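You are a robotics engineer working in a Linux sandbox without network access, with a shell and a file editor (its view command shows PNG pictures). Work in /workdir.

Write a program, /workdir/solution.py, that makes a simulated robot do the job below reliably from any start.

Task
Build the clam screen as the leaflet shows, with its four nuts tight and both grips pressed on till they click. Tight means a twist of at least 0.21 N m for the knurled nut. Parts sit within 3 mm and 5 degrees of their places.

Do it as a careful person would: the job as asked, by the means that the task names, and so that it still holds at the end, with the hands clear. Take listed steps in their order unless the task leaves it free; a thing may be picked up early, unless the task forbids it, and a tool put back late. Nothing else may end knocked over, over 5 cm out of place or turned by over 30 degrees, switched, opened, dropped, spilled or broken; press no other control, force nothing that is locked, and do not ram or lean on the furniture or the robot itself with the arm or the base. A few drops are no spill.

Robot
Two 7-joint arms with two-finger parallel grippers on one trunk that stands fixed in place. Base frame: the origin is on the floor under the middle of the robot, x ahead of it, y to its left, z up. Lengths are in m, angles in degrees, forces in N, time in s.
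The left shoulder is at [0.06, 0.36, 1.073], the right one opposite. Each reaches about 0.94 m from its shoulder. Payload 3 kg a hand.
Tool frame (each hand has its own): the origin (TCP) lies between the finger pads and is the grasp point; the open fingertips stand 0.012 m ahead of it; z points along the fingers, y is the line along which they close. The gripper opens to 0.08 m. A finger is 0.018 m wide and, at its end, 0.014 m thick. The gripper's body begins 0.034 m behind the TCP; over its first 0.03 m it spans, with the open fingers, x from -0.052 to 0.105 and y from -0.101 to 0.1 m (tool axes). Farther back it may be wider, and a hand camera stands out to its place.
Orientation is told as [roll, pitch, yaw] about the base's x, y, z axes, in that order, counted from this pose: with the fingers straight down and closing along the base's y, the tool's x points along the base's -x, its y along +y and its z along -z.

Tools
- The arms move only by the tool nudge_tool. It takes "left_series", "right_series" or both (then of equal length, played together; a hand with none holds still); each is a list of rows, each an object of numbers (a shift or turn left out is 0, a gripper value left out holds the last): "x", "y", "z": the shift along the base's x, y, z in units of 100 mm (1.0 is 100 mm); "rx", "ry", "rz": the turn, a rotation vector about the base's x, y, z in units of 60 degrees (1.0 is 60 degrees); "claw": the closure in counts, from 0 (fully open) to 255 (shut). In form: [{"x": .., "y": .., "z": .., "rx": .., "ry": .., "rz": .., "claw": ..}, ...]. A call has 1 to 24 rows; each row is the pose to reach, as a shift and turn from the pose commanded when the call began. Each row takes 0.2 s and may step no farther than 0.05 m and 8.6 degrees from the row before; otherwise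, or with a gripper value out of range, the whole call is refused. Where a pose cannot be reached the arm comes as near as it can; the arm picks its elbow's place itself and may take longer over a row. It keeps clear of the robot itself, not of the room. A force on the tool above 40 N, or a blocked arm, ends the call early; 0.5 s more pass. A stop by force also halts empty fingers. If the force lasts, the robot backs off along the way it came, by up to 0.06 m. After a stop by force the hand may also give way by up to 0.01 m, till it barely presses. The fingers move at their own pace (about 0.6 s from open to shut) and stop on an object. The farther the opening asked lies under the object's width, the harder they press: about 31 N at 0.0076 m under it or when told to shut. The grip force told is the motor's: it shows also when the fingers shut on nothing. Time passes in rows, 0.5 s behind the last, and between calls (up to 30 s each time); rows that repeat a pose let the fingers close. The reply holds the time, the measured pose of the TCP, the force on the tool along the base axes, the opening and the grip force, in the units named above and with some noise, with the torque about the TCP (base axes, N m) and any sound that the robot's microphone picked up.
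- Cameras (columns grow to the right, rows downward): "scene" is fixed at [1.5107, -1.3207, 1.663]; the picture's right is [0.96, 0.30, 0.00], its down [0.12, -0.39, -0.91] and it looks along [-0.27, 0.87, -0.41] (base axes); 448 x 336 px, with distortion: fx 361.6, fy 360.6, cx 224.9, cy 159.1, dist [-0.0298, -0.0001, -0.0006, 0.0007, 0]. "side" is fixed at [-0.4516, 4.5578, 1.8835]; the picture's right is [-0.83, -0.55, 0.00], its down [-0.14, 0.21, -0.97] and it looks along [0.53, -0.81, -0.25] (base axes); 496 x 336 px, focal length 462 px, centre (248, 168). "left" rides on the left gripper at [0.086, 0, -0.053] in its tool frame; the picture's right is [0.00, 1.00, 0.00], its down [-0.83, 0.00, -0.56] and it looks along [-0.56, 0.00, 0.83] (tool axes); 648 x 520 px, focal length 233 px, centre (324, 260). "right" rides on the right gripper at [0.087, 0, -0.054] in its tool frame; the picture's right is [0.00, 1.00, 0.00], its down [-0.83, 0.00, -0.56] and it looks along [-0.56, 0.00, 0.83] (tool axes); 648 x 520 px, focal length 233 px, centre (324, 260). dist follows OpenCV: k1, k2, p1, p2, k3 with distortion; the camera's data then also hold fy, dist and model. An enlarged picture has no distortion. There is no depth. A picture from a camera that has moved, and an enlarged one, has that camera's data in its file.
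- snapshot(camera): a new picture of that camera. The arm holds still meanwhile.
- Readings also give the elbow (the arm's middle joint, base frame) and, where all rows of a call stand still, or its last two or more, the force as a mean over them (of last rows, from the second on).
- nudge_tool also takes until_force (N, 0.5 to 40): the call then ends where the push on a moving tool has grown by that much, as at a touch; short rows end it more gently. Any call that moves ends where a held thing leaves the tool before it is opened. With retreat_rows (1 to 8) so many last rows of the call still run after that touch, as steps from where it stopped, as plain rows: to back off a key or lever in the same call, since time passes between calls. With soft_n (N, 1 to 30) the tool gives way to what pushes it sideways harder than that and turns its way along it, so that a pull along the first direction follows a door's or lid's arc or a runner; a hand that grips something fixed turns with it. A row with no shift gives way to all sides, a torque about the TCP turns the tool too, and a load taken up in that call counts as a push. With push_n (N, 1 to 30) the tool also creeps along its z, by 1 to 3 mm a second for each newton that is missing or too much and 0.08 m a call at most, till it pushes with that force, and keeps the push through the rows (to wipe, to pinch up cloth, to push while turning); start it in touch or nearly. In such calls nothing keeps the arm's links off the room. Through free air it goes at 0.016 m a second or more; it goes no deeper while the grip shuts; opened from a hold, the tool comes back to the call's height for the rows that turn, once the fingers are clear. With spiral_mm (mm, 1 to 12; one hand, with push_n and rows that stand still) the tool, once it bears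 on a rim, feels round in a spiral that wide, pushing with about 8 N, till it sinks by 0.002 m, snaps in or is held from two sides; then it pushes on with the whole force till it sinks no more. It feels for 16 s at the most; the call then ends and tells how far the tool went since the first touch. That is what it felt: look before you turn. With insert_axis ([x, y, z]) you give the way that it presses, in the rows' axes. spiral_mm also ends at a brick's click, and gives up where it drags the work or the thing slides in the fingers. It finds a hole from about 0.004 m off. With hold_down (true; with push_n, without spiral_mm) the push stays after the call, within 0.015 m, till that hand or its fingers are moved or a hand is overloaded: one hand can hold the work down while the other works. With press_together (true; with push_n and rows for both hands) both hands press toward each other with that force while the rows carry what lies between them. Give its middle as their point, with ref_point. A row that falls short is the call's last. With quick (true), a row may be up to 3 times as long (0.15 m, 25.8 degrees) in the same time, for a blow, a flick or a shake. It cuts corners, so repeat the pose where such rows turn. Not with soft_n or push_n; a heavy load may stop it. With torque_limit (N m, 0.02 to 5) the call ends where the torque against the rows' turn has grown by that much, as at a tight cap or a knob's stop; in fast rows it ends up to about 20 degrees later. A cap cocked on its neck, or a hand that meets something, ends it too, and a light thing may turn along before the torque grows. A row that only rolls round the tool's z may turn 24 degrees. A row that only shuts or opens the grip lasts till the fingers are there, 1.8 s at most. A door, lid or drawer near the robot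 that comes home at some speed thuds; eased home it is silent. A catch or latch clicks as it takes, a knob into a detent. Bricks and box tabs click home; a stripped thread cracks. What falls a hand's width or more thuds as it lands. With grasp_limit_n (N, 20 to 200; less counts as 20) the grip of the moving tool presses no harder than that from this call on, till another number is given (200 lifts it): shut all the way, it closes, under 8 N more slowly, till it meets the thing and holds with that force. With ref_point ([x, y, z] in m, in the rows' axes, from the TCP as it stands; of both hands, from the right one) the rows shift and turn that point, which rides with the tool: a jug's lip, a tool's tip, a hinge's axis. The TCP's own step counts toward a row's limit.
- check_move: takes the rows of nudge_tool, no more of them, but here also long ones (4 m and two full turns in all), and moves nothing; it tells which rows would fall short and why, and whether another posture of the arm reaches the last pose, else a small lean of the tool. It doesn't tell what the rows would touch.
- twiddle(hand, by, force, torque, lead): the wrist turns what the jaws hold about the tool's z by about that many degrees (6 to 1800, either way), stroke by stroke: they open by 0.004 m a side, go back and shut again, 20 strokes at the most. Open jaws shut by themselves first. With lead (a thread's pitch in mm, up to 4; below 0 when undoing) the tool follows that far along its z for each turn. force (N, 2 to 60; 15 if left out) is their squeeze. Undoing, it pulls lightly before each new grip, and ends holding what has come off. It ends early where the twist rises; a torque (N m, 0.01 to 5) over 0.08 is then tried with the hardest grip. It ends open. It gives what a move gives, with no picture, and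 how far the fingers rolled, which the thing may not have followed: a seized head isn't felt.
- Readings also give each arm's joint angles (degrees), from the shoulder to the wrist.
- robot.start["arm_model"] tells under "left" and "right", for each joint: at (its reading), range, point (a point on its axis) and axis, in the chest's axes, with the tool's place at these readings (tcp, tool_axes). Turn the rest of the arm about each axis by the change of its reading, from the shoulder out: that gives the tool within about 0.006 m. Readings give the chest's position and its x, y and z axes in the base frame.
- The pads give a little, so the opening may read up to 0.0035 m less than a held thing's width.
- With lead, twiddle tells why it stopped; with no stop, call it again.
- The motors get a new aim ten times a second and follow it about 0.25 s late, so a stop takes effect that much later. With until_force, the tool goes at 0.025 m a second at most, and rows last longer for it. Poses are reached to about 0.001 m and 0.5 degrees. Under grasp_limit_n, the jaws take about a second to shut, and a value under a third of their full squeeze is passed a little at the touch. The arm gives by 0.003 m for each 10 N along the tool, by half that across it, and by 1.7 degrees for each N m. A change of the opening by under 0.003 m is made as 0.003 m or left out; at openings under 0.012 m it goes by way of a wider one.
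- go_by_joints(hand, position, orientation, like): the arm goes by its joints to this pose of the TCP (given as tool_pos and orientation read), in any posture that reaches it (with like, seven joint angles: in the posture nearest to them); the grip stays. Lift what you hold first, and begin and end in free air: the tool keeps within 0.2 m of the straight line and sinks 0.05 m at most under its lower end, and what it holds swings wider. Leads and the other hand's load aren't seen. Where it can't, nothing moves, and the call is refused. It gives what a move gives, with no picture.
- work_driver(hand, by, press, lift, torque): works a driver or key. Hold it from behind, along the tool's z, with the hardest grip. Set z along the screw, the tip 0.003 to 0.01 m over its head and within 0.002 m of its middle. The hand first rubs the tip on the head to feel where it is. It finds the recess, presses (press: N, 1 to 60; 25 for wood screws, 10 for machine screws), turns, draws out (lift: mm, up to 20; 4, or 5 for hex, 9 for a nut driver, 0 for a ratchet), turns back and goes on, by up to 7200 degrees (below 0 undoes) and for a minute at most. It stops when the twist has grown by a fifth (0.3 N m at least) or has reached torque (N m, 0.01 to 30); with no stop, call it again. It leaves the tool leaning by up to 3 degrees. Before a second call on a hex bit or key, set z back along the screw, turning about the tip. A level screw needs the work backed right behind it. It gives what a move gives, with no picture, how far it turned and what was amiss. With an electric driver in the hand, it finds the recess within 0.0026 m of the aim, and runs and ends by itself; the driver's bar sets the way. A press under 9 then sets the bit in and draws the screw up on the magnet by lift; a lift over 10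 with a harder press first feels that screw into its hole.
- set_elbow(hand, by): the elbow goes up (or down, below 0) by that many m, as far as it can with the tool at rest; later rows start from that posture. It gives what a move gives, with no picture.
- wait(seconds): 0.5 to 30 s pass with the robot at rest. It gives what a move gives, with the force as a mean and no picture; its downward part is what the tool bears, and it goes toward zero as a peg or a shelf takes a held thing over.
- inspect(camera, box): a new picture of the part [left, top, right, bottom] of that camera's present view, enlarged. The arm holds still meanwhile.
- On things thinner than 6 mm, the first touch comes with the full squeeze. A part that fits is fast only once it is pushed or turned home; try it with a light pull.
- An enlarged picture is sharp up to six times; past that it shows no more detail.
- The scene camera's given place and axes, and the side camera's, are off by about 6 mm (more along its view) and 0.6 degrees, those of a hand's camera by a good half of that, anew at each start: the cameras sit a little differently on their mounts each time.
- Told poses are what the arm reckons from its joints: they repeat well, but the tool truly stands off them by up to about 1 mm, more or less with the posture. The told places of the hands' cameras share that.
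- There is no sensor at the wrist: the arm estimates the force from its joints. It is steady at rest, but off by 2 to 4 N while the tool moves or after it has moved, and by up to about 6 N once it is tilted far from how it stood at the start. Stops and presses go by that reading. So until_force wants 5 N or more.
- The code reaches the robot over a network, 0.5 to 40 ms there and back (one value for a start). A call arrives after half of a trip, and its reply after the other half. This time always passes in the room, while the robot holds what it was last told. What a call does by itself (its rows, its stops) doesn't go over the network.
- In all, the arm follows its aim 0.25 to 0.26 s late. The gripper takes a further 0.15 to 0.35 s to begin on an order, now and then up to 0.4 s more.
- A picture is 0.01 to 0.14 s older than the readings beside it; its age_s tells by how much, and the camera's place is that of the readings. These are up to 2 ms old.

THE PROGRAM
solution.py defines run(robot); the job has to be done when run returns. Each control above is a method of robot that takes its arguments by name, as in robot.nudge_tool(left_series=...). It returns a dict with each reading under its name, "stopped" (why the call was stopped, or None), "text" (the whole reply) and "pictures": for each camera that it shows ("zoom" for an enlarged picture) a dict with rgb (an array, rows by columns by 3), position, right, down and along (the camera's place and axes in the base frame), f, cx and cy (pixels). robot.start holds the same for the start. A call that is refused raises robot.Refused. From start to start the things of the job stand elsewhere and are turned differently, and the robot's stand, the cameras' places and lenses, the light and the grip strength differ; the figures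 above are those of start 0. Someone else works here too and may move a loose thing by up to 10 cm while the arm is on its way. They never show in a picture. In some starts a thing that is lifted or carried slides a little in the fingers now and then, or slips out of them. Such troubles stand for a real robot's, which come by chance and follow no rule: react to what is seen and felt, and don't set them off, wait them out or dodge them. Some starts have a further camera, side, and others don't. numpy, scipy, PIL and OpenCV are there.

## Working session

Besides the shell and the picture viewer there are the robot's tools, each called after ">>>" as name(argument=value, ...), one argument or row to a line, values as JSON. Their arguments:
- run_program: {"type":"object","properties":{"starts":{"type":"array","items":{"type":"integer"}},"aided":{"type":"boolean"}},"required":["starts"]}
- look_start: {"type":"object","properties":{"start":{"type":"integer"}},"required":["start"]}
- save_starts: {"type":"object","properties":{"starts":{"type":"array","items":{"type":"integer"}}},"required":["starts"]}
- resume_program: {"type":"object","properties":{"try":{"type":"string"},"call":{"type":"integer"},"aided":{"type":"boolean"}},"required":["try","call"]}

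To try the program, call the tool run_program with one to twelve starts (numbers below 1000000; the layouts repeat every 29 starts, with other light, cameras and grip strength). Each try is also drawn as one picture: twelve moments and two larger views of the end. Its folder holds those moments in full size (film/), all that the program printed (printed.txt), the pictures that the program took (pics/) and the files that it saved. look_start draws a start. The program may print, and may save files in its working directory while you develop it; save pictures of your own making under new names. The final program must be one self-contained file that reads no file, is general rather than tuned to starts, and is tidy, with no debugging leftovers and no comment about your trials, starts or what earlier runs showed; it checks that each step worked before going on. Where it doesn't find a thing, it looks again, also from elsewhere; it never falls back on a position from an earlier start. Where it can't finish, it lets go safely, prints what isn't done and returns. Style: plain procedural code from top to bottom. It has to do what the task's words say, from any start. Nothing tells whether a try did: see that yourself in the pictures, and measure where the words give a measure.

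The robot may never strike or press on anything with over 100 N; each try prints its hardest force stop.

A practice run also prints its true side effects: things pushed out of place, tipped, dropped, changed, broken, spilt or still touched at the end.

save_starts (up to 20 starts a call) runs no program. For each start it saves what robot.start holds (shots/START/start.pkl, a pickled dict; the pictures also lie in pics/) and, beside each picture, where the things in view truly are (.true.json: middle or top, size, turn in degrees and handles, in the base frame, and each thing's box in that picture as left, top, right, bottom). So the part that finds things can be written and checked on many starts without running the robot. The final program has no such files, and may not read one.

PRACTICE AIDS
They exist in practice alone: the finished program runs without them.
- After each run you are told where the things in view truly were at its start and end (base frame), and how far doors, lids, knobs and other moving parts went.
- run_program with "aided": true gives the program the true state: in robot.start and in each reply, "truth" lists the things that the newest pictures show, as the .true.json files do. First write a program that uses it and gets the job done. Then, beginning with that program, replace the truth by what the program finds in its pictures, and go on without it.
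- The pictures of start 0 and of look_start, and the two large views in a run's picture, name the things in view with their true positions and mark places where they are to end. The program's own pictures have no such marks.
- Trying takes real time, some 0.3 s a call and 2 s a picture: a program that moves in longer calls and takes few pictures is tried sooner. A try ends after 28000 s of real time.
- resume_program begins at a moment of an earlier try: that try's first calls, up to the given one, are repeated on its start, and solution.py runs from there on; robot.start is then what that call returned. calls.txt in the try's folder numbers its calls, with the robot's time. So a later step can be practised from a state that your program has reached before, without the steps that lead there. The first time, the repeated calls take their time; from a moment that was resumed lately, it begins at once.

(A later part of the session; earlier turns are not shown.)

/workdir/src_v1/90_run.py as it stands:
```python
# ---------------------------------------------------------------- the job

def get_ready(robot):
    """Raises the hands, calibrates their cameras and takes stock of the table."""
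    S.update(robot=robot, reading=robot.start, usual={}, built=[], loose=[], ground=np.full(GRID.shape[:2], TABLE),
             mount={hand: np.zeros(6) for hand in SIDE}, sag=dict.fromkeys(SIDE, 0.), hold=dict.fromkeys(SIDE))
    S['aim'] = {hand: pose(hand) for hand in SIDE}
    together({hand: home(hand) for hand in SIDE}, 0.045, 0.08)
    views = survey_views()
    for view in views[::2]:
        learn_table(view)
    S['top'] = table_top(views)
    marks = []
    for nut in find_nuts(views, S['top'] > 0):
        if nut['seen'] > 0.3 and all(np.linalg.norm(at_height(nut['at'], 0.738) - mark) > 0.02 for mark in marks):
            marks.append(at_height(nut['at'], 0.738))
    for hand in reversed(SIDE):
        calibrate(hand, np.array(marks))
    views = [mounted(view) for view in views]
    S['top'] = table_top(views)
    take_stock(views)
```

```bash
cd /workdir; cat src/70_handle.py src/80_build.py
```

```text
# ---------------------------------------------------------------- getting about

def home(hand):
    return np.array([0.45, 0.42 * SIDE[hand], 1.05]), tool(90 * SIDE[hand])


def load_points(hand):
    """Points of the hand and of what it holds, in the tool's frame."""
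    shapes = [BODY[::3], finger_points(0.08)]
    if S['hold'][hand]:
        length, width, height = SIZE[S['hold'][hand]['kind']]
        box = lattice((-length / 2, length / 2), (-width / 2, width / 2), (-height / 2, height / 2), step=0.03)
        shapes.append(placed(S['hold'][hand], box))
    return np.concatenate(shapes)


def route(hand, stations, step):
    poses, start = [], S['aim'][hand]
    for station in stations:
        if np.linalg.norm(station[0] - start[0]) > 1e-4 or not np.allclose(station[1], start[1], atol=1e-3):
            poses += path(hand, start, station, step)
            start = station
    return poses + [stations[-1]]


def travel(hand, point, axes, width=None):
    """Rises clear of the work, crosses over, drawing the arm in where it must, and comes down to the pose."""
    for other in SIDE:
        if other != hand and np.linalg.norm(point - home(hand)[0]) > 0.001:
            park(other)
    shape = load_points(hand)
    tall = ndimage.maximum_filter(S['ground'], 15) > 0.9
    ends = [S['aim'][hand], (np.array(point, float), axes)]
    near_by = np.linalg.norm(ends[0][0] - ends[1][0]) < 0.15 and angle_between(ends[0][1], ends[1][1]) < 15
    safe = (0.812 if built('grip') else 0.79) + (0.02 if S['hold'][hand] else 0)
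    for pull in (0, 0.05, 0.1, 0.15, 0.2):
        inward = [towards(bearing(hand, p)) * (0 if near_by else np.clip(reach_from(hand, p) - 0.76 + 2 * pull, 0, 0.1 + pull))
                  for p, _ in ends]
        gates = [(p - shift, r) for (p, r), shift in zip(ends, inward)]
        swept = np.array([p + shape @ r.T for p, r in path(hand, *gates, 0.02)])
        if not tall[cell_of(swept)].any():
            break
    level = safe + max(-(shape @ r.T)[:, 2].min() for _, r in path(hand, *gates, 1) + ends)
    stations = [(at_height(p, max(p[2], level)), r) for p, r in (ends[0], *gates, ends[1])] + ends[1:]
    stopped = play({hand: route(hand, stations, 0.03 if S['hold'][hand] else 0.045)}, width)['stopped']
    if stopped:
        raise Trouble(stopped)
    settle(hand)


def park(hand):
    """Takes the hand home, by the joints where its posture is in the way."""
    if np.linalg.norm(S['aim'][hand][0] - home(hand)[0]) < 0.01:
        return
    try:
        travel(hand, *home(hand))
    except Trouble:
        if pose(hand)[0][2] < 0.84 or not repose(hand, *home(hand)):
            raise
    if np.abs(postures(hand, [home(hand)])[0][0] - reading(hand, 'joint angles')).max() > 25:
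        repose(hand, *home(hand))


def survey_views(shift=0.):
    views = []
    for hand in sorted(SIDE, key=lambda hand: -np.linalg.norm(S['aim'][hand][0] - home(hand)[0])):
        for y in (0., 0.34):
            travel(hand, (0.63 + shift, (y + shift) * SIDE[hand], 1.03 - shift / 2), tool(0, 28), 0.08)
            views.append(look(hand))
    return views


def calibrate(hand, marks):
    """Finds how the hand's camera sits on its mount from the holes of the nuts, seen from all round."""
    sign = SIDE[hand]
    plans = []
    for mark in sorted(marks, key=lambda mark: np.linalg.norm(marks - mark, axis=1).sum()):
        poses = []
        for side, pitch, roll, pixel in ((20, 42, 0, (324, 280)), (20, 0, 0, (324, 110)), (60, 0, 25, (450, 260)),
                                         (100, 0, -25, (200, 260)), (130, 30, 0, (324, 130)), (180, -25, 0, (324, 280)),
                                         (180, 0, 0, (324, 110)), (240, 0, 0, (324, 280))):
            axes = tool(bearing(hand, mark) + side * sign, pitch, roll * sign)
            point = eye_pose(mark, axes, 0.1, pixel)[0]
            ray = eye_pose(mark, axes, 1.1, pixel)[0] - point
            poses.append((point + ray * max(0.06, (0.84 - point[2]) / ray[2]), axes))
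        plans.append([p for p, slack in zip(poses, postures(hand, poses)[1]) if slack > 5 and p[0][0] < 0.82])
    sights = []
    for point, axes in max(plans, key=len):
        travel(hand, point, axes)
        view = look(hand)
        for i, mark in enumerate(marks):
            if in_sight(view, mark + lattice((-0.02, 0.02), (-0.02, 0.02), (0, 0), step=0.02)[None]).all():
                found = hole_at(view, mark, 0.014)
                if found is not None and np.linalg.norm(found - view['eye']) < 0.35:
                    sights.append((view, i, project(view, found), np.linalg.norm(found - view['eye']) / view['f']))

    def misses(x):
        places = marks + np.c_[x[7:].reshape(-1, 2), np.zeros(len(marks))]
        seen = [(project(mounted(view, x), places[i]) - pixel) * scale / 0.0003 for view, i, pixel, scale in sights]
        return np.concatenate(seen + [x / np.r_[[0.005] * 3, [0.01] * 3, 0.002, [0.02] * (len(x) - 7)]])

    result = least_squares(misses, np.zeros(7 + 2 * len(marks)), loss='soft_l1', x_scale=1e-3)
    doubt = np.sqrt(np.diag(np.linalg.inv(result.jac.T @ result.jac)))
    e = np.hypot(*result.fun[:2 * len(sights)].reshape(-1, 2).T) * 0.3  #D
    note('cal', hand, [len(p) for p in plans], len(sights), (result.x[:3] * 1000).round(1), np.degrees(result.x[3:6]).round(2), 'dz %.1f' % (result.x[6] * 1000), 'res %.2f %.2f' % (np.median(e), e.max()), 'sd', (doubt[:7] * 1000).round(1))  #D
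    S['mount'][hand], S['sag'][hand] = result.x[:6], result.x[6]
    S['aim'][hand] = pose(hand)


# ---------------------------------------------------------------- taking and setting down

def close_views(hand, part, point, axes):
    """Pictures from beside and from above a grasp, where the hand then stays.

    A fallen nut, and the near end of a strip, are first seen from straight above.
    """
    above = point + UP * 0.085
    aside = unit(at_height(axes[:, 1], 0)) * 0.07
    behind = above - at_height(axes[:, 2], 0) * 0.06
    poses = [(min(behind + aside, behind - aside, key=lambda p: reach_from(hand, p)), axes), (above, axes)]
    if part['kind'] in ('blue', 'red', *FALLEN):
        ends = placed(part, np.outer((1, -1), (0.1 * (part['kind'] not in FALLEN), 0, 0)))
        mark = ends[reach_from(hand, ends).argmin()]
        overhead = [eye_pose(mark, tool(bearing(hand, mark) + 20 * SIDE[hand], pitch), 0.2) for pitch in (35, 15)]
        poses = [spot for spot, slack in zip(overhead, postures(hand, overhead)[1]) if slack > 15][:1] + poses
    views = []
    for spot in poses:
        travel(hand, *spot, 0.08)
        views.append(look(hand))
    return views


def refit(views, part):
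    """The part as close views show it; one that is about at the table's height rests on it."""
    if part['kind'] in TILT:
        part = fit_lie(views, part, 0.03 if part['kind'] in FALLEN else 0.012, 0)
    if part['kind'] in FALLEN:
        return part
    if part['kind'] in ('blue', 'tipped'):
        found = fit_notched(views, part, 0.007)
    elif part['kind'] == 'grip':
        found = fit_grip(views, part, 0.006)
    else:
        found = fit(views, part, 0.007, (0.003, 0.1) if part['kind'] == 'nut' else (0.02, 5))
    rest = {'nut': 0.729, 'grip': 0.732, 'tipped': 0.731}.get(found['kind'], 0)
    if abs(found['at'][2] - rest) < 0.004:
        found = fit(views, dict(found, at=at_height(found['at'], rest)), 0.003, (0.00002, 0.1))
    if part['kind'] != 'nut' or views[-1]['tool'][1][2, 2] > -0.95:
        return resting(found)
    hole = hole_at(views[-1], found['at'] + UP * 0.009, 0.003)
    return dict(found, seen=found['seen'] * (found['miss'] < 0.8)) if hole is None else dict(found, at=hole - UP * 0.009)


def take(hand, part, hold):
    """Looks closely at a loose part, grips it and checks the grip; False if it lies otherwise than planned."""
    found = refit(close_views(hand, part, *tool_pose(part, hold)), part)
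    note('take', hand, brief(part), '->', brief(found), errors(found), 'hold', hold['at'], hold['opening'], hold['cost'])  #D
    if found['seen'] < 0.45:
        S['tried'].append((hand, *tool_pose(part, hold)))
        raise Trouble('a %s is not where it was seen' % NAME[part['kind']])
    planned, planned_axes = tool_pose(part, hold)
    part.update(found)
    point, axes = tool_pose(part, hold)
    change = max(np.linalg.norm(point - planned) / 0.012, angle_between(axes, planned_axes) / 9)
    fits = np.isfinite(strain(hand, [(point, axes)], heights(things(but=part)), hold['opening'])[0])
    if part['kind'] != hold['kind'] or change > (2.5 if fits else 1):
        return False
    S['tried'].append((hand, point, axes))
    move(hand, point + UP * 0.03, axes, hold['opening'], step=0.015)
    if advance(hand, point, step=0.005, until_force=9) and pose(hand)[0][2] > point[2] + 0.003:
        raise Trouble('the fingers do not get round the %s' % NAME[part['kind']])
    S['loose'] = [other for other in S['loose'] if other is not part]
    S['hold'][hand] = levelled(hold)
    S['origin'][hand] = carried(hand)
    set_jaws(hand, 0)
    show(hand, 'gripped')  #D
    check_hold(hand)
    return True


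def check_hold(hand):
    if abs(reading(hand, 'gripper_width') + 0.001 - S['hold'][hand]['width']) > 0.004:
        raise Trouble('the fingers do not hold the %s' % NAME[S['hold'][hand]['kind']])


def lift(hand):
    move(hand, S['aim'][hand][0] + UP * 0.02, step=0.005)
    check_hold(hand)


def let_go(hand, play_room):
    set_jaws(hand, min(reading(hand, 'gripper_width') + 0.001 + play_room, 0.08))
    S['hold'][hand] = None
    move(hand, S['aim'][hand][0] + UP * 0.04, step=0.02)


def carry(hand, goal):
    """Carries what the hand holds to a free place and lowers it there."""
    point, axes = tool_pose(goal, S['hold'][hand])
    travel(hand, point + UP * 0.035, axes)
    if reading(hand, 'gripper_width') < 0.002:
        raise Trouble('the %s has left the fingers' % NAME[goal['kind']])
    advance(hand, point + UP * 0.0005, step=0.004, until_force=7)
    show(hand, 'set')  #D


def set_down(hand, goal):
    carry(hand, goal)
    S['loose'].append(goal.get('after', goal))
    let_go(hand, 0.012)


def stand_up(strip):
    """Lays a tipped strip across the frame, rolled so far that it sinks onto its base as the fingers open."""
    goals = []
    for sign in (1, -1):
        flat = S['frame']['axes'] @ spin(90 - 90 * sign)
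        edge, axes = placed(S['frame'], (0, 0.062 * sign, 0.01)), flat @ turn([math.radians(42), 0, 0])
        goals.append(dict(kind='tipped', at=edge + axes @ (0, 0.008, 0.011), axes=axes,
                          after=dict(kind='blue', at=edge + flat @ (0, -0.011, 0.008), axes=flat)))
    top = heights(things(but=strip))
    cost, hold, goal, hand = min([(*best_way(hand, ways_to_take(hand, strip, False), goals, top), hand) for hand in SIDE],
                                 key=lambda plan: plan[0])
    if not np.isfinite(cost):
        raise Trouble('a notched strip cannot be stood up')
    note('standup', cost, hand, brief(goal), hold['at'])  #D
    if take(hand, strip, hold):
        lift(hand)
        S['tried'].append((hand, *tool_pose(goal, hold)))
        carry(hand, goal)
        look(hand)  #D
        for width in (0.025, 0.04, 0.06):
            set_jaws(hand, width)
        S['hold'][hand] = None
        look(hand)  #D
        move(hand, S['aim'][hand][0] - S['aim'][hand][1][:, 2] * 0.05, step=0.01)
        S['loose'].append(goal['after'])


def shift_part(part, users, keep_out):
    """Moves a small part to a free spot, handy for the first of the arms `users` that it can; False if there is no way."""
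    top = heights(things(but=part))
    ways = {hand: ways_to_take(hand, part, False)[:30:3] for hand in SIDE if reach_from(hand, part['at']) < 0.89}
    for user in users:
        plans = [(*best_way(hand, ways[hand], shift_goals(part, hand, user, top, keep_out), top), hand) for hand in ways]
        cost, hold, goal, hand = min(plans, key=lambda plan: plan[0], default=(np.inf,) * 4)
        if np.isfinite(cost):
            note('shift', user, cost, brief(goal), goal['after']['kind'])  #D
            if take(hand, part, hold):
                lift(hand)
                set_down(hand, goal)
            return True
    return False


def drag_frame(first, last, grips):
    """Takes a post of the frame in each hand and slides it from one place to the other."""
    for hand in SIDE:
        park(hand)
    starts = {hand: (ends[0], axes) for hand, (ends, axes) in grips.items()}
    together({hand: (point + UP * 0.1, axes) for hand, (point, axes) in starts.items()}, 0.04, 0.08)
    frame = fit([look(hand) for hand in SIDE], S['frame'], 0.006, rims=frame_rims())
    note('drag', brief(S['frame']), brief(frame), last)  #D
    if frame['seen'] < 0.35 or apart(frame, S['frame']) > 0.006:
        raise Trouble('the frame is not where it was seen')
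    posts = {hand: (point - S['frame']['at']) @ S['frame']['axes'] for hand, (point, _) in starts.items()}
    first = np.r_[frame['at'][:2], first[2] + wrap(heading(frame['axes'][:, 0]) - first[2])]

    def poses_at(place, rise):
        frame = make_frame(place, rise)
        return {hand: (placed(frame, posts[hand]), starts[hand][1]) for hand in SIDE}

    together(poses_at(first, 0.04), 0.015, 0.026)
    together(poses_at(first, 0), 0.005, until_force=10)
    play({hand: [S['aim'][hand]] * 4 for hand in SIDE}, 0)
    for hand in SIDE: show(hand, 'post')  #D
    if not all(0.002 < reading(hand, 'gripper_width') < 0.011 for hand in SIDE):
        raise Trouble('the fingers missed a post of the frame')
    count = 3 + int((np.hypot(*(last - first)[:2]) + 0.003 * abs(last[2] - first[2])) / 0.009)
    way = [poses_at(first, 0.004)] * 2 + [poses_at(place, 0.004) for place in np.linspace(first, last, count)]
    way += [poses_at(last, 0.002), poses_at(last, 0)]
    stopped = play({hand: [poses[hand] for poses in way] for hand in SIDE})['stopped']
    for hand in SIDE: show(hand, 'dragged')  #D
    if stopped:
        raise Trouble(stopped)
    play({hand: [S['aim'][hand]] * 4 for hand in SIDE}, 0.026)
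    together(poses_at(last, 0.1), 0.03)
    S['frame'] = make_frame(last)
    S['frame'] = fit([look(hand) for hand in SIDE], S['frame'], 0.008, rims=frame_rims())
    note('dragged', brief(S['frame']))  #D
    together({hand: home(hand) for hand in SIDE}, 0.045)


def together(goals, step, width=None, **options):
    series = {hand: path(hand, S['aim'][hand], goal, step) for hand, goal in goals.items()}
    count = max(map(len, series.values())) + 1
    stopped = play({hand: poses + poses[-1:] * (count - len(poses)) for hand, poses in series.items()}, width, **options)['stopped']
    if stopped:
        raise Trouble(stopped)


def bring_frame():
    """Slides the frame to where the arms can work on it, clearing its way first; tells whether anything was moved."""
    for count in range(12):
        start = place_of(S['frame'])
        way = plan_slide() if stretch(start[None])[0] > 0.775 else None
        if way is None:
            return count > 0
        swept = np.any([footprint(make_frame(place), 0.012) for place in way], 0)
        in_way = [part for part in filter(movable, S['loose']) if (footprint(part, 0) & swept).any()]
        if in_way:
            in_way.sort(key=lambda part: -part['at'][1])
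            part = next((part for part in in_way if any(ways_to_take(hand, part, False) for hand in SIDE)), in_way[0])
            middle = np.median([other['at'][1] for other in loose(part['kind'])])
            users = ['left', 'right'] if part['at'][1] > middle else ['right', 'left']
            part['stuck'] = not shift_part(part, users, ndimage.binary_dilation(swept, iterations=3))
            continue
        for last in way[:3:-4]:
            grips = abs(last[2] - start[2]) < 50 and plan_drag(start, last)
            if grips:
                drag_frame(start, last, grips)
                break
        else:
            raise Trouble('the hands cannot get at the frame')
    return True


# ---------------------------------------------------------------- building

def make_seats():
    """The places of all parts in the order of the leaflet, in the frame's own axes."""
    seats = [make_part('blue', 0, v, 0.018, 0) for v in (-0.085, 0.085)]
    seats += [make_part('bar', 0.033 * i, 0, 0.022, 90) for i in range(-3, 4)]
    seats += [make_part('red', 0, v, 0.0305, 0) for v in (-0.085, 0.085)]
    seats += [make_part('nut', u, v, 0.044, 0) for u, v, _, _ in STUDS]
    seats += [dict(kind='grip', at=np.array([u, v, 0.040]), axes=turn([0, math.pi / 2, 0])) for u, v, _, _ in PEGS]
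    return [dict(seat, filled=False, fast=seat['kind'] not in ('nut', 'grip')) for seat in seats]


def seat_goal(seat, yaw, rise=0.):
    """The seat in the room, with its part turned and raised."""
    goal = on_frame(seat)
    return dict(goal, at=goal['at'] + UP * rise, axes=spin(yaw) @ goal['axes'], yaw=yaw)


def plan_part(seat):
    """The easiest (cost, hold, goal, hand, part) for filling a seat."""
    kind = seat['kind']
    goals = [seat_goal(seat, yaw, 0.008 * (kind == 'grip')) for yaw in range(0, 360, 20 if kind in ('nut', 'grip') else 180)]
    plans = [(np.inf, None, None, None, None)]
    for part in loose(kind):
        top = heights(things(but=part))
        for hand in SIDE:
            if reach_from(hand, part['at']) < 0.95:
                ways = ways_to_take(hand, part, True)[:24 if kind == 'nut' else 150]
                plans.append((*best_way(hand, ways, goals, top), hand, part))
    return min(plans, key=lambda plan: plan[0])


def sight_held(hand, view):
    """Notes where a held strip or nut really sits in the fingers, and masks the held part in the view."""
    check_hold(hand)
    hold, (point, axes) = S['hold'][hand], view['tool']
    if hold['kind'] in ('blue', 'red'):
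        part = fit([view], carried(hand), 0.008, (0.01, 6), strip_rims(hold['kind']), 0.003)
        note('held', brief(part), 'shift', ((part['at'] - carried(hand)['at']) @ axes * 1000).round(2), Rotation.from_matrix(axes.T @ part['axes'] @ carried(hand)['axes'].T @ axes).as_rotvec(degrees=True).round(2))  #D
        if part['seen'] > 0.45:
            S['hold'][hand] = dict(hold, at=(part['at'] - point) @ axes, axes=axes.T @ part['axes'])
    elif hold['kind'] == 'nut':
        depths = np.arange(0, 0.03, 0.0005)
        probes = point + np.array([[(0.0125, y, z) for z in depths] for y in (-0.0055, 0.0055)]) @ axes.T
        middle = depths[(sample(view, layer(view, ('brass',)), probes).max(0) > 0.5).argmin()] - 0.0035
        note('nut depth %.1f' % (middle * 1000))  #D
        if middle > hold['at'][2] + 0.0025:
            S['hold'][hand] = dict(hold, at=at_height(hold['at'], middle))
    note('carried', hold['kind'], errors(carried(hand)), 'w', reading(hand, 'gripper_width'), reading(hand, 'grasp_force'))  #D
    view['hidden'] = [corners(carried(hand))]


def sight_frame(views):
    before = make_frame(place_of(S['frame']))
    frame = fit(views, before, 0.005, (0.00002, 0.01), frame_rims(), 0.0015)
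    note('frame', brief(frame), errors(frame), (frame['doubt'][[0, 1, 5]] * 1000).round(2))  #D
    if frame['seen'] < 0.35 or apart(frame, before) > 0.008:
        raise Trouble('the frame is not where it was seen')
    S['frame'] = frame


def hover(hand, goal):
    """Goes to the pose over the frame that goal() gives, measuring the frame and any held part on the way."""
    point, axes = goal()
    strip = bool(S['hold'][hand]) and S['hold'][hand]['kind'] in ('blue', 'red')
    back = at_height(axes[:, 0] * 0.04 * strip - axes[:, 2] * 0.05, 0.02)
    sides = sorted([unit(at_height(axes[:, 1], 0)) * sign * 0.045 for sign in (1, -1)],
                   key=lambda side: np.linalg.norm(point + side - S['frame']['at']))
    offsets = [back + side for side in sides] + [UP * 0.02 + side for side in sides] + [UP * 0.02]
    within = postures(hand, [(point + offset, axes) for offset in offsets])[1] > 4
    views = []
    for offset in (offsets[within.argmax() if within.any() else -1], 0):
        point, axes = goal()
        travel(hand, point + offset, axes)
        views.append(dict(look(hand), hidden=[]))
        if S['hold'][hand]:
            sight_held(hand, views[-1])
        views[-1]['hidden'] += [corners(on_frame(seat)) for seat in built('nut', 'grip')]
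    sight_frame(views)
    move(hand, *goal())


def circle_down(hand, point, axes, depth, radius):
    """Sinks in small circles, a strip swinging its far end too, so that the held part finds its post or notch."""
    hold = S['hold'][hand]
    strip = hold['kind'] in ('blue', 'red')
    pivot = axes @ max(placed(hold, [(0.135, 0, 0), (-0.135, 0, 0)]), key=lambda hole: hole[0]) * strip
    poses = []
    for i in range(1, 25):
        swing = spin(0.55 * math.sin(i * math.pi / 6) * strip)
        poses.append((point + pivot - swing @ pivot + towards(45 * i) * radius - UP * depth * i / 24, swing @ axes))
    return play({hand: poses}, until_force=13)['stopped']


def put_in(hand, seat, yaw):
    """Lowers the held part into its seat, a nut as far as its thread and a grip part of the way, and lets go."""
    def pose_over(rise):
        return tool_pose(seat_goal(seat, yaw, rise), S['hold'][hand])

    # Heights over the seat: where the part meets its stud, notch or peg, how far it is lowered, and how far it must get.
    entry, end, enough = {'blue': (0.039, -0.001, 0.003), 'red': (0.023, -0.001, 0.003), 'bar': (0.010, 0, 0.0045),
                          'nut': (0.014, 0.004, 0.0095), 'grip': (0.023, 0.008, 0.013)}[seat['kind']]
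    clear = 0.795 - corners(on_frame(seat))[:, 2].min()
    S['tried'].append((hand, *pose_over(0)))
    for radius in (0.0008, 0.0013, 0.0018):
        hover(hand, lambda: pose_over(clear))
        if not advance(hand, *pose_over(entry + 0.001), step=0.005, until_force=12):
            show(hand, 'entry')  #D
            circle_down(hand, *pose_over(entry + 0.001), 0.007, radius)
            note('felt %.1f' % ((pose(hand)[0][2] - pose_over(0)[0][2]) * 1000), reading(hand, 'contact_force'), bool(S['reading']['stopped']))  #D
            advance(hand, *pose_over(end), step=0.003, until_force=8)
        note('down %.1f' % ((pose(hand)[0][2] - pose_over(0)[0][2]) * 1000), reading(hand, 'contact_force'), bool(S['reading']['stopped']))  #D
        check_hold(hand)
        if pose(hand)[0][2] - pose_over(0)[0][2] < enough:
            break
        move(hand, at_height(pose(hand)[0], pose_over(clear + 0.02)[0][2]), step=0.005)
    else:
        raise Trouble('a %s does not go into its seat' % NAME[seat['kind']])
    seat['filled'] = True
    S['tried'] = []
    if seat['kind'] == 'nut':
        set_jaws(hand, 0.042)
        S['hold'][hand] = None
        screw_down(hand, seat)
    elif seat['kind'] == 'grip':
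        let_go(hand, 0.02)
    else:
        let_go(hand, 0.007)
        seat['filled'] = is_seated([look(hand)], seat)
        if not seat['filled']:
            raise Trouble('a %s is not seen in its seat' % NAME[seat['kind']])


def draw_rack(hand):
    """Where bars lie beyond reach, draws their rack a little nearer by the bar that the hand has just gripped."""
    farthest = max([reach_from(hand, bar['at']) for bar in loose('bar')], default=0)
    if farthest < 0.852 or S['rack drawn'] or len(loose('bar')) < 2:
        return
    S['rack drawn'] = True
    start = carried(hand)['at']
    shift = towards(bearing(hand, start)) * -min(farthest - 0.83, 0.042)
    move(hand, S['aim'][hand][0] + shift, step=0.003, until_force=20)
    show(hand, 'drawn')  #D
    for part in loose('bar') + [S['origin'][hand]]:
        part['at'] = part['at'] + shift
    move(hand, S['aim'][hand][0] + towards(bearing(hand, start)) * 0.001)


def fill(seat):
    """Brings a part to its seat or, where none can be brought as things lie, makes that possible."""
    cost, hold, goal, hand, part = plan_part(seat)
    kind = seat['kind']
    if hand:
        note('plan', cost, hand, brief(part), brief(goal), np.degrees(split(hand, *tool_pose(part, hold))[0]).round())  #D
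        if take(hand, part, hold):
            if kind == 'bar':
                draw_rack(hand)
            lift(hand)
            put_in(hand, seat, goal['yaw'])
    elif not loose(kind):
        raise Trouble('a %s is not in sight' % NAME[kind])
    elif not bring_frame():
        users = sorted(SIDE, key=lambda hand: reach_from(hand, on_frame(seat)['at']))
        parts = sorted(loose(kind), key=lambda part: reach_from(users[0], part['at'])) if kind in ('nut', 'grip') else []
        if not any(shift_part(part, users, footprint(S['frame'], 0.03)) for part in parts):
            raise Trouble('the hands cannot get at a %s' % NAME[kind])


def right_nut(nut):
    """Takes a fallen nut one step nearer to standing upright or, seeing no way to, looks at it more closely."""
    hands = sorted(SIDE, key=lambda hand: reach_from(hand, nut['at']))
    if not shift_part(nut, hands, footprint(S['frame'], 0.03)):
        axes = tool(bearing(hands[0], nut['at']) + 30 * SIDE[hands[0]], 25)
        nut.update(refit(close_views(hands[0], nut, nut['at'], axes), nut))


# ---------------------------------------------------------------- making fast

def reach_for(seat, rise, width):
    """Brings the handier hand, pointing down, over a nut or grip on the frame; returns the hand."""
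    point = on_frame(seat)['at'] + UP * rise
    top = heights(S['loose'] + [S['frame']] + [on_frame(other) for other in built() if other is not seat])
    options = []
    for hand in SIDE:
        poses = [(point, tool(bearing(hand, point) + side * SIDE[hand])) for side in range(45, 240, 15)]
        options += [(cost + reach_from(hand, point), hand, axes) for cost, (_, axes) in zip(strain(hand, poses, top, width), poses)]
    cost, hand, axes = min(options, key=lambda option: option[0])
    if not np.isfinite(cost):
        raise Trouble('the hands cannot get at a %s on the frame' % NAME[seat['kind']])
    travel(hand, point + UP * 0.07, axes, width)
    S['tried'].append((hand, point, axes))
    hover(hand, lambda: (on_frame(seat)['at'] + UP * (rise + 0.05), axes))
    return hand


def screw_down(hand, seat):
    """Runs down and tightens the nut between the open fingers, keeping their tips well above the clamp strip."""
    level = on_frame(seat)['at'][2]
    for _ in range(7):
        move(hand, at_height(S['aim'][hand][0], level + 0.011), step=0.005)
        snug = act('twiddle', hand=hand, by=1800, lead=1.0, torque=TIGHT)['stopped']
        S['aim'][hand] = pose(hand)
        show(hand, 'twiddle')  #D
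        if reading(hand, 'gripper_width') < 0.03:
            raise Trouble('a nut is not between the fingers')
        unwind(hand)
        if snug and tighten(hand, at_height(S['aim'][hand][0], level + 0.008)):
            seat['fast'] = True
            move(hand, S['aim'][hand][0] + UP * 0.04, step=0.02)
            return
    raise Trouble('a nut does not get tight')


def tighten(hand, point):
    """Turns a snug nut on with the hardest grip till the pads slip; tells whether the twist is then a tight nut's."""
    start = tool(bearing(hand, point) + 135 * SIDE[hand] + 30)
    felt = []
    for limit in [{}] * 4 + [dict(torque_limit=TIGHT)] * 3:
        move(hand, point, start, 0.042)
        if abs(set_jaws(hand, 0) - SIZE['nut'][0]) > 0.004:
            raise Trouble('a nut is not between the fingers')
        force = reading(hand, 'grasp_force')  #D
        felt.append(bool(play({hand: [(point, spin(-8 * i) @ start) for i in range(1, 7)]}, **limit)['stopped']))
        set_jaws(hand, 0.042)
    look(hand); note('twists', force, felt, [t['yaw'] for t in _T['truth'] if t['name'] == 'knurled nut' and np.linalg.norm(t['centre'] - point) < 0.02])  #D
    return sum(felt[4:]) >= 2


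def press_home(seat):
    """Presses the grip that stands on its peg with the fingertips till it clicks."""
    hand = reach_for(seat, 0.045, 0)
    head = on_frame(seat)['at'] + UP * 0.044
    move(hand, head + UP * 0.028, step=0.01, until_force=12)
    touched = advance(hand, head - UP * 0.006, step=0.003, until_force=6)
    note('touch %.1f' % ((pose(hand)[0][2] - head[2]) * 1000), touched, S['sounds'][-60:])  #D
    seat['filled'] = bool(touched)
    for push in (24, 30, 30) if touched else ():
        play({hand: [S['aim'][hand]] * 12}, push_n=push)
        note('pressed %.1f' % ((pose(hand)[0][2] - head[2]) * 1000), reading(hand, 'contact_force'))  #D
        seat['fast'] = S['sounds'].count('snap') > sum(other['fast'] for other in built('grip'))
        if seat['fast']:
            break
    move(hand, head + UP * 0.04, step=0.02)
    settle(hand)
    if not seat['fast']:
        raise Trouble('a grip does not click home')


def fasten(seat):
    if seat['kind'] == 'grip':
        press_home(seat)
    else:
        hand = reach_for(seat, 0.011, 0.042)
        move(hand, on_frame(seat)['at'] + UP * 0.011, step=0.005, until_force=9)
        screw_down(hand, seat)
```

```bash
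cd /workdir; cat src/90_run.py; cat dev.py; cat e5.py; cat e7.py
```

```text
# ---------------------------------------------------------------- the job

def get_ready():
    """Raises the hands, learns the table and calibrates the hands' cameras."""
    together({hand: home(hand) for hand in SIDE}, 0.045, 0.08)
    views = survey_views()
    for view in views[::2]:
        learn_table(view)
    S['top'] = table_top(views)
    marks = [at_height(nut['at'], 0.738) for nut in find_nuts(views, S['top'] > 0) if nut['seen'] > 0.3]
    if not marks:
        raise Trouble('no nut is in sight')
    for hand in reversed(SIDE):
        calibrate(hand, np.array(marks))
    views = [mounted(view) for view in views]
    S['top'] = table_top(views)
    take_stock(views)


def free_hands():
    """Puts back what a hand still holds, and takes the hands out of the work."""
    for hand in SIDE:
        S['aim'][hand] = pose(hand)
    act('wait', seconds=1)
    for hand in SIDE:
        if S['hold'][hand] and reading(hand, 'gripper_width') > 0.002:
            set_down(hand, S['origin'][hand])
        S['hold'][hand] = None
        if pose(hand)[0][2] < 0.82:
            let_go(hand, 0.007)
        unwind(hand)
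    for hand in SIDE:
        park(hand)


def build():
    """Takes the leaflet's next step until none is left."""
    idle = 0
    while next_seat():
        seat, count = next_seat(), len(built())
        if seat['filled']:
            fasten(seat)
            continue
        if not built():
            bring_frame()
        if loose('tipped'):
            stand_up(loose('tipped')[0])
        elif loose(*FALLEN):
            right_nut(loose(*FALLEN)[0])
        else:
            fill(seat)
        idle = idle + 1 if len(built()) == count else 0
        if idle > 8:
            raise Trouble('the work does not advance')
        if not idle and len(built(seat['kind'])) == NEEDED[seat['kind']]: checkpoint(seat['kind'])  #D


def run(robot):
    S.update(robot=robot, reading=robot.start, sounds='', usual={}, seats=make_seats(), loose=[], tried=[], origin={},
             ground=np.full(GRID.shape[:2], TABLE), mount={hand: np.zeros(6) for hand in SIDE},
             sag=dict.fromkeys(SIDE, 0.), hold=dict.fromkeys(SIDE))
    S['rack drawn'] = False
    S['aim'] = {hand: pose(hand) for hand in SIDE}
    work()


def work():
    setbacks = []
    while next_seat() and setbacks.count(len(built())) < 6:
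        try:
            if 'frame' in S:
                free_hands()
                take_stock(survey_views((0, -0.03, -0.055, 0.03)[len(setbacks) % 4]))
            else:
                get_ready()
            checkpoint('stock%d' % len(setbacks))  #D
            build()
        except (Trouble, S['robot'].Refused) as trouble:
            note('TROUBLE', trouble, where())  #D
            print('Looking again:', str(trouble)[:70])
            setbacks.append(len(built()))
    for _ in range(3):
        try:
            free_hands()
            break
        except (Trouble, S['robot'].Refused) as trouble:
            print('The hands are not clear yet:', trouble)
    left = [NAME[seat['kind']] for seat in S['seats'] if not (seat['filled'] and seat['fast'])]
    print('Not in place or not fast: %s.' % ', '.join(left) if left else 'The screen is built.')


import pickle,sys,traceback
_LOGF=open('log.txt','w'); _VIEWS=[]; _T={'truth':[],'n':0}
np.set_printoptions(precision=4,suppress=True,linewidth=250)
_NAME={'leaning':'knurled nut','on edge':'knurled nut','upturned':'knurled nut','tipped':'notched strip','frame':'screen frame','blue':'notched strip','red':'clamp strip','bar':'screen bar','nut':'knurled nut','grip':'hand grip'}
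def note(*a):
    _LOGF.write('[%d c%d %.0fs] '%(len(_VIEWS),_T['n'],S['reading']['time_s'])+' '.join('%.4g'%x if isinstance(x,float) else str(x) for x in a)+'\n'); _LOGF.flush()
def watch(name,r):
    _T['n']+=1
    if name=='snapshot': _T['truth']=r.get('truth') or []
    for l in r['text'].splitlines():
        if l.startswith('heard') or 'left the' in l or 'slip' in l: note('!!',name,l[:200])
def where():
    return ' < '.join(f.name for f in traceback.extract_tb(sys.exc_info()[2])[:0:-1])
def errors(p):
    c=[t for t in _T['truth'] if t['name']==_NAME[p['kind']]]
    if not c: return '-'
    t=min(c,key=lambda t:np.linalg.norm(t['centre']-p['at']));e=(np.array(t['centre'])-p['at'])*1000
    if p['kind']=='frame': e[2]=0
    if np.abs(e).max()>40: return 'X'
    dy=wrap(t['yaw']+(90 if p['kind']=='bar' else 0)-heading(p['axes'][:,0]),180)
    return 'E%.0f,%.0f,%.0f'%tuple(e)+('' if p['kind']=='nut' else ' y%.0f'%dy)+' t%d'%t['tilt']
def extra(r):
    std=('time_s','left_','right_','chest','left joints','right joints','truth','stopped')
    return ' | '.join(l for l in r['text'].split('\n') if not l.startswith(std))[:260]
def show(h,tag=''):
    r=S['reading']; d=(pose(h)[0]-S['aim'][h][0])*1000
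    note(tag,h[0],pose(h)[0],'off',d.round(1),'F',r[h+'_contact_force'],'T',r[h+'_wrist_torque'],'w',r[h+'_gripper_width'],r[h+'_grasp_force'],(r['stopped'] or '')[:90],extra(r))
def brief(p):
    return '%s %s y%.2f t%.1f%s'%(p['kind'],p['at'],heading(p['axes'][:,0]),np.degrees(np.arcsin(np.clip(p['axes'][2,0],-1,1))),' seen %.2f miss %.2f'%(p['seen'],p.get('miss',0)) if 'seen' in p else '')+(' other %.2f'%p['other'] if 'other' in p else '')
def keep(v):
    v={k:x for k,x in v.items() if k not in('layers','rgb')}|{'png':cv2.imencode('.png',v['rgb'],[cv2.IMWRITE_PNG_COMPRESSION,1])[1],'truth':_T['truth'],'held':S['hold'][v['hand']],'frame':S.get('frame'),'filled':[s['filled'] for s in S['seats']]}
    _VIEWS.append(v)
def dump(name='state'):
    pickle.dump({k:v for k,v in S.items() if k!='robot'},open(name+'.pkl','wb'))
def checkpoint(name):
    note('CHECKPOINT',name); dump(name)
def restore(robot,path):
    S.update(pickle.load(open(path,'rb'))); S['robot']=robot; S['reading']=robot.start if 'left_tool_pos' in robot.start else S['reading']
def guarded(f):
    def run(robot):
        try: f(robot)
        except Exception: note(traceback.format_exc()); print(traceback.format_exc()[-300:])
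        finally: note('END'); dump(); pickle.dump(_VIEWS,open('views.pkl','wb'))
    return run
def print(*a):
    if not str(a[0]).startswith('Looking'): sys.stdout.write(' '.join(map(str,a))[:int(400 if 'Error' in str(a[0]) else 60)]+'\n')
run=guarded(run)
_lift=lift; _N={}; _R=[]
def lift(hand):
    _lift(hand)
    if not _R: _R.append(np.random.default_rng(int(abs(S['frame']['at'][1])*1e6)))
    r=_R[0]; k=S['hold'][hand]['kind']
    if k in ('blue','bar','red') or k=='grip' and len(built('nut'))==4:
        n=_N[k]=_N.get(k,0)+1
        if k+'*' not in _N: _N[k+'*']={'blue':[r.integers(1,3)],'bar':[r.integers(1,4),r.integers(5,9)],'red':[r.integers(1,3)],'grip':[1,3]}[k]
        if n in _N[k+'*']:
            p,a=S['aim'][hand]; d=unit(at_height(S['frame']['at']-p,0))*r.uniform(0,0.13)
            q=at_height(p,p[2]+r.uniform(0.03,0.075))
            move(hand,q); note('!! DROP',k,np.linalg.norm(d).round(2))
            if np.linalg.norm(d)>0.04: advance(hand,q+d*0.6,step=0.03)
            advance(hand,q+d,width=0.06,step=0.015)
            set_jaws(hand,0.06); set_jaws(hand,0)
            raise Trouble('dropped')
def screw_down(hand,seat):
    seat['fast']=True; move(hand,S['aim'][hand][0]+UP*0.04,step=0.02)
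run=guarded(run)
```

```bash
cd /workdir; ls runs | tail -60 | tr '\n' ' '; echo; ls runs/031_start48; grep -h 'carried bar' runs/031_*/log.txt runs/030_*/log.txt 2>/dev/null | grep -o 'E[-0-9,]* y[-0-9]* t[0-9]*' | sort | uniq -c | sort -rn | head -50
```

```text
025_start19 025_start20 025_start21 025_start22 025_start23 025_start28 025_start7 026_start24 026_start25 026_start26 026_start27 027_start12 027_start24 027_start25 027_start26 027_start5 027_start9 028_start131 028_start19 028_start24 028_start248 028_start25 028_start26 028_start27 028_start28 028_start365 028_start482 028_start5 028_start7 029_start248 030_start248 031_start126 031_start157 031_start188 031_start203 031_start234 031_start265 031_start299 031_start32 031_start45 031_start48 031_start64 031_start95 032_start1 032_start11 032_start13 032_start15 032_start17 032_start18 032_start20 032_start21 032_start22 032_start23 033_start14 033_start16 033_start21 034_start157 034_start203 034_start32 034_start95 
bar.pkl
blue.pkl
calls.txt
film.png
grip.pkl
log.txt
nut.pkl
printed.txt
red.pkl
solution.py
state.pkl
stock0.pkl
      4 E-0,-0,-1 y-0 t90
      3 E-0,0,0 y-1 t90
      2 E1,0,1 y-4 t89
      2 E1,0,-0 y0 t90
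      2 E0,1,-1 y-0 t90
      2 E0,0,0 y-5 t89
      2 E0,0,-1 y0 t90
      2 E0,0,-0 y1 t90
      2 E0,-0,0 y-1 t90
      2 E-2,0,0 y2 t90
      2 E-2,0,-0 y-2 t91
      2 E-1,0,-1 y1 t90
      2 E-1,0,-1 y0 t90
      2 E-1,-1,-1 y-2 t90
      2 E-1,-0,0 y-0 t90
      2 E-0,1,0 y-0 t90
      2 E-0,0,1 y-1 t90
      2 E-0,0,-1 y-1 t90
      2 E-0,0,-0 y-2 t90
      1 E2,0,-0 y-2 t90
      1 E1,1,0 y0 t90
      1 E1,1,-1 y-5 t89
      1 E1,1,-1 y-12 t88
      1 E1,1,-1 y-1 t90
      1 E1,1,-0 y-3 t89
      1 E1,0,1 y-33 t90
      1 E1,0,1 y-10 t90
      1 E1,0,0 y-3 t90
      1 E1,0,0 y-2 t90
      1 E1,0,-1 y0 t90
      1 E1,0,-0 y-3 t90
      1 E1,-0,2 y-4 t89
      1 E1,-0,-1 y-2 t90
      1 E0,1,1 y-5 t89
      1 E0,1,1 y-24 t89
      1 E0,1,1 y-2 t90
      1 E0,1,0 y3 t91
      1 E0,1,0 y1 t90
      1 E0,1,-2 y2 t89
      1 E0,1,-1 y-1 t90
      1 E0,0,2 y6 t91
      1 E0,0,2 y-2 t90
      1 E0,0,1 y1 t90
      1 E0,0,0 y7 t91
      1 E0,0,0 y-4 t90
      1 E0,0,0 y-2 t90
      1 E0,0,-2 y-12 t88
      1 E0,0,-1 y-4 t90
      1 E0,0,-1 y-4 t89
      1 E0,0,-1 y-2 t89
```

```bash
cd /workdir; cat st.py lg.py sg.sh tv.py dr.py; cat e9.py; df -h . | tail -1; nproc; free -g | head -2
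```

```text
import pickle,glob,numpy as np,cv2,os
from ds import grid
def lib():
    g={}
    exec(''.join(open(f).read() for f in sorted(glob.glob('/workdir/src/*.py'))),g); return g
def state(run):
    return pickle.load(open(glob.glob(f'/workdir/runs/{run}{"" if "start" in run else "*"}/state.pkl')[0],'rb'))
def rect(g,v,origin,ex,ey,nx,ny,res,tick=0.005):
    a=(np.arange(nx)-nx/2+.5)*res;b=(np.arange(ny)-ny/2+.5)*res
    P=np.array(origin)+a[None,:,None]*np.array(ex)-b[:,None,None]*np.array(ey)
    im=g['sample'](v,v['rgb'],P).copy()
    im=np.clip(255*(im/255.)**0.8,0,255).astype(np.uint8)
    for i in range(-100,101):
        for j in range(-100,101):
            x=int(nx/2+i*tick/res);y=int(ny/2-j*tick/res)
            if 0<=x<nx and 0<=y<ny: im[y,x]=(0,255,0);
            if i==0 and j==0: cv2.drawMarker(im,(x,y),(255,0,0),cv2.MARKER_CROSS,9)
    return im
def views(run):
    V=pickle.load(open(glob.glob(f'/workdir/runs/{run}{"" if "start" in run else "*"}/views.pkl')[0],'rb'))
    class L(list):
        def __getitem__(s,i):
            if isinstance(i,slice): return [s[k] for k in range(*i.indices(len(s)))]
            v=list.__getitem__(s,i);return dict(v,rgb=cv2.imdecode(v['png'],1),layers={})
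    return L(V)
class R: start=pickle.load(open('/workdir/shots/0/start.pkl','rb'))
def setup(run,name='state'):
    g=lib();g['S'].update(pickle.load(open(glob.glob(f'/workdir/runs/{run}{"" if "start" in run else "*"}/{name}.pkl')[0],'rb')));g['S']['robot']=R
    np.set_printoptions(precision=4,suppress=True,linewidth=200)
    g['note']=print;g['brief']=lambda p:'%s %s y%.2f t%.1f%s'%(p['kind'],p['at'],g['heading'](p['axes'][:,0]),np.degrees(np.arcsin(p['axes'][2,0])),' seen %.2f miss %.2f'%(p['seen'],p.get('miss',0)) if 'seen' in p else '')
    return g,g['S'],views(run)
def overlay(g,v,part,rims=None,span=0.0015,z=2,im=None):
    im=cv2.resize(v['rgb'],None,fx=z,fy=z,interpolation=cv2.INTER_CUBIC) if im is None else im
    for rim,m in rims or [(g['rim_of'](part['kind']),(g['MATERIAL'][part['kind']],))]:
        l,e,n,gr,mass=g['edge_marks'](v,g['layer'](v,m),part,rim,span)
        for a,b,c in zip(g['project'](v,g['placed'](part,l))*z,g['project'](v,e)*z,mass):
            cv2.circle(im,tuple(int(x) for x in a),3,(0,255,0),1)
            if c>0.3: cv2.circle(im,tuple(int(x) for x in b),1,(255,255,0),-1)
    return im
def inhand(g,v,hold):
    p,a=v['tool'];return dict(hold,at=p+a@hold['at'],axes=a@hold['axes'])
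import sys,re,glob
def story(f,limit=900):
    out=[];kind=''
    for l in open(f):
        m=re.match(r'\[(\d+) c(\d+) (\d+)s\] (.*)',l)
        if not m: 
            if 'Error' in l: out.append('EXC:'+l.strip()[:80])
            continue
        v,c,t,x=m.groups();w=x.split()
        if w[0]=='plan': out.append('|%s%s@%s'%(w[2][0].upper(),w[3][:2],v))
        elif w[0]=='shift': out.append('|sh@'+v)
        elif w[0]=='down': out.append('' if abs(float(w[1]))<3 else w[1])
        elif w[0]=='standup': out.append('|UP@'+v)
        elif w[0]=='drag': out.append('|DRAG')
        elif w[0]=='drawn': out.append('drawn')
        elif w[0]=='twiddle': out.append('tw')
        elif w[0]=='twists': out.append('T')
        elif w[0] in('touch','pressed'): out.append(w[0][0]+w[1])
        elif w[0]=='TROUBLE': out.append('<<%s@%s c%s>>'%(' '.join(w[1:])[:44],v,c))
        elif w[0]=='!!': out.append('!'+' '.join(w[2:]).replace('stopped in row','')[:38]+'!')
        elif w[0]=='END': out.append('END %ss'%t)
    return ' '.join(out)[:limit]
if __name__=='__main__':
    lim=int(sys.argv[2]) if len(sys.argv)>2 else 900
    for f in sorted(glob.glob('/workdir/runs/%s*/log.txt'%sys.argv[1]),key=lambda f:int(f.split('start')[1].split('/')[0])):
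        print(f.split('start')[1].split('/')[0],story(f,lim))
#!/bin/bash
# sg.sh run from to [width]: log lines between two view counts
awk -v a=$2 -v b=$3 '{n=substr($1,2)+0; if($1~/^\[/ && n>=a && n<=b && $4!="CHECKPOINT") print}' /workdir/runs/$1/log.txt | sed 's/ s\]/]/; s/head pan.*//; s/  */ /g' | cut -c1-${4:-230}
from st import *
import sys,re
def last_stock(run):
    m=list(re.finditer(r'\[(\d+) c\d+ \d+s\] CHECKPOINT (stock\d+)',open('runs/%s/log.txt'%run).read()))
    return m
def topview(g,S,vs,c,half=0.2,res=0.001,z=0.738):
    a=np.arange(half,-half,-res); P=np.stack(np.broadcast_arrays(c[0]+a[:,None],c[1]+a[None,:],z),-1)
    tot=0;w=1e-9
    for v in vs:
        k=(g['in_sight'](v,P)*g['unit'](v['eye']-P)[...,2]**40)[...,None]; tot=tot+g['sample'](v,v['rgb'],P)*k; w=w+k
    im=np.ascontiguousarray((tot/w).astype(np.uint8))
    for p in S['loose']:
        q=(np.array(c[:2])+half-g['corners'](p)[:,:2])/res
        cv2.polylines(im,[cv2.convexHull(q[:,::-1].astype(np.int32))],True,(0,255,0),1)
    return im
if __name__=='__main__':
    ims=[]
    for a in sys.argv[1:]:
        run,k,x,y=a.split(':'); m=last_stock(run)[int(k)]
        g,S,V=setup(run,m[2]); n=int(m[1])
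        im=topview(g,S,V[n-4:n],(float(x),float(y))); cv2.putText(im,run[4:]+' '+m[2],(3,14),0,0.5,(255,255,255),1); ims.append(im)
    while len(ims)%3: ims.append(ims[0]*0)
    cv2.imwrite('v/a.png',np.vstack([np.hstack(ims[i:i+3]) for i in range(0,len(ims),3)])[...,::-1])
import re,glob,sys,collections
C=collections.Counter();n=0;pert=0
for f in sorted(glob.glob('runs/02[258]*/log.txt')+glob.glob('runs/03[1-9]*/log.txt')+glob.glob('runs/0[4-9]*/log.txt')):
    k=None;n+=1;any_=0
    for l in open(f):
        w=l.split()
        if len(w)>6 and w[3]=='take': k=w[5]
        if 'TROUBLE' in l:
            t=re.sub(r'stopped in row \d+ \(\w+ hand\): ','',l.split('TROUBLE ')[1])[:32]; C[(t,k)]+=1;any_=1
    pert+=any_
print(n,pert)
for k,v in sorted(C.items()): print(k,v)
_hf=holds_for; _ALONG={'blue':[0.143,0.125],'red':[0.143,0.13],'bar':[0.06,-0.06,0.045,0.06,-0.045,0.06,0.03]}
def holds_for(kind,building):
    if kind not in _ALONG or not building: return _hf(kind,building)
    a=_ALONG[kind][len(built(kind))]
    if kind=='bar': rows=[(a,side,pitch,roll,-0.006,abs(pitch)/20+abs(roll)/15) for side in (0,180) for pitch in (-12,0,15) for roll in (-23,-18,-10,0,10,18,23)]
    else: rows=[(a,side,pitch,0,-0.006 if kind=='blue' else -0.003,abs(pitch)/25) for side in (0,180) for pitch in (-22,-15,-8,0,10,20,30,40)]
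    return [make_hold(kind,*row[:5],o,row[5]) for row in rows for o in (0.014,0.007)]
_ms=make_seats
def make_seats(): return _ms()[:11]
_rn=run
def next_seat():
    if S['reading']['time_s']>1100: return None
    return next((seat for seat in S['seats'] if not (seat['filled'] and seat['fast'])), None)
run=guarded(run)
/dev/vda        252G  5.2G   77G   7% /
2
               total        used        free      shared  buff/cache   available
Mem:               3           0           3           0           0           3
```

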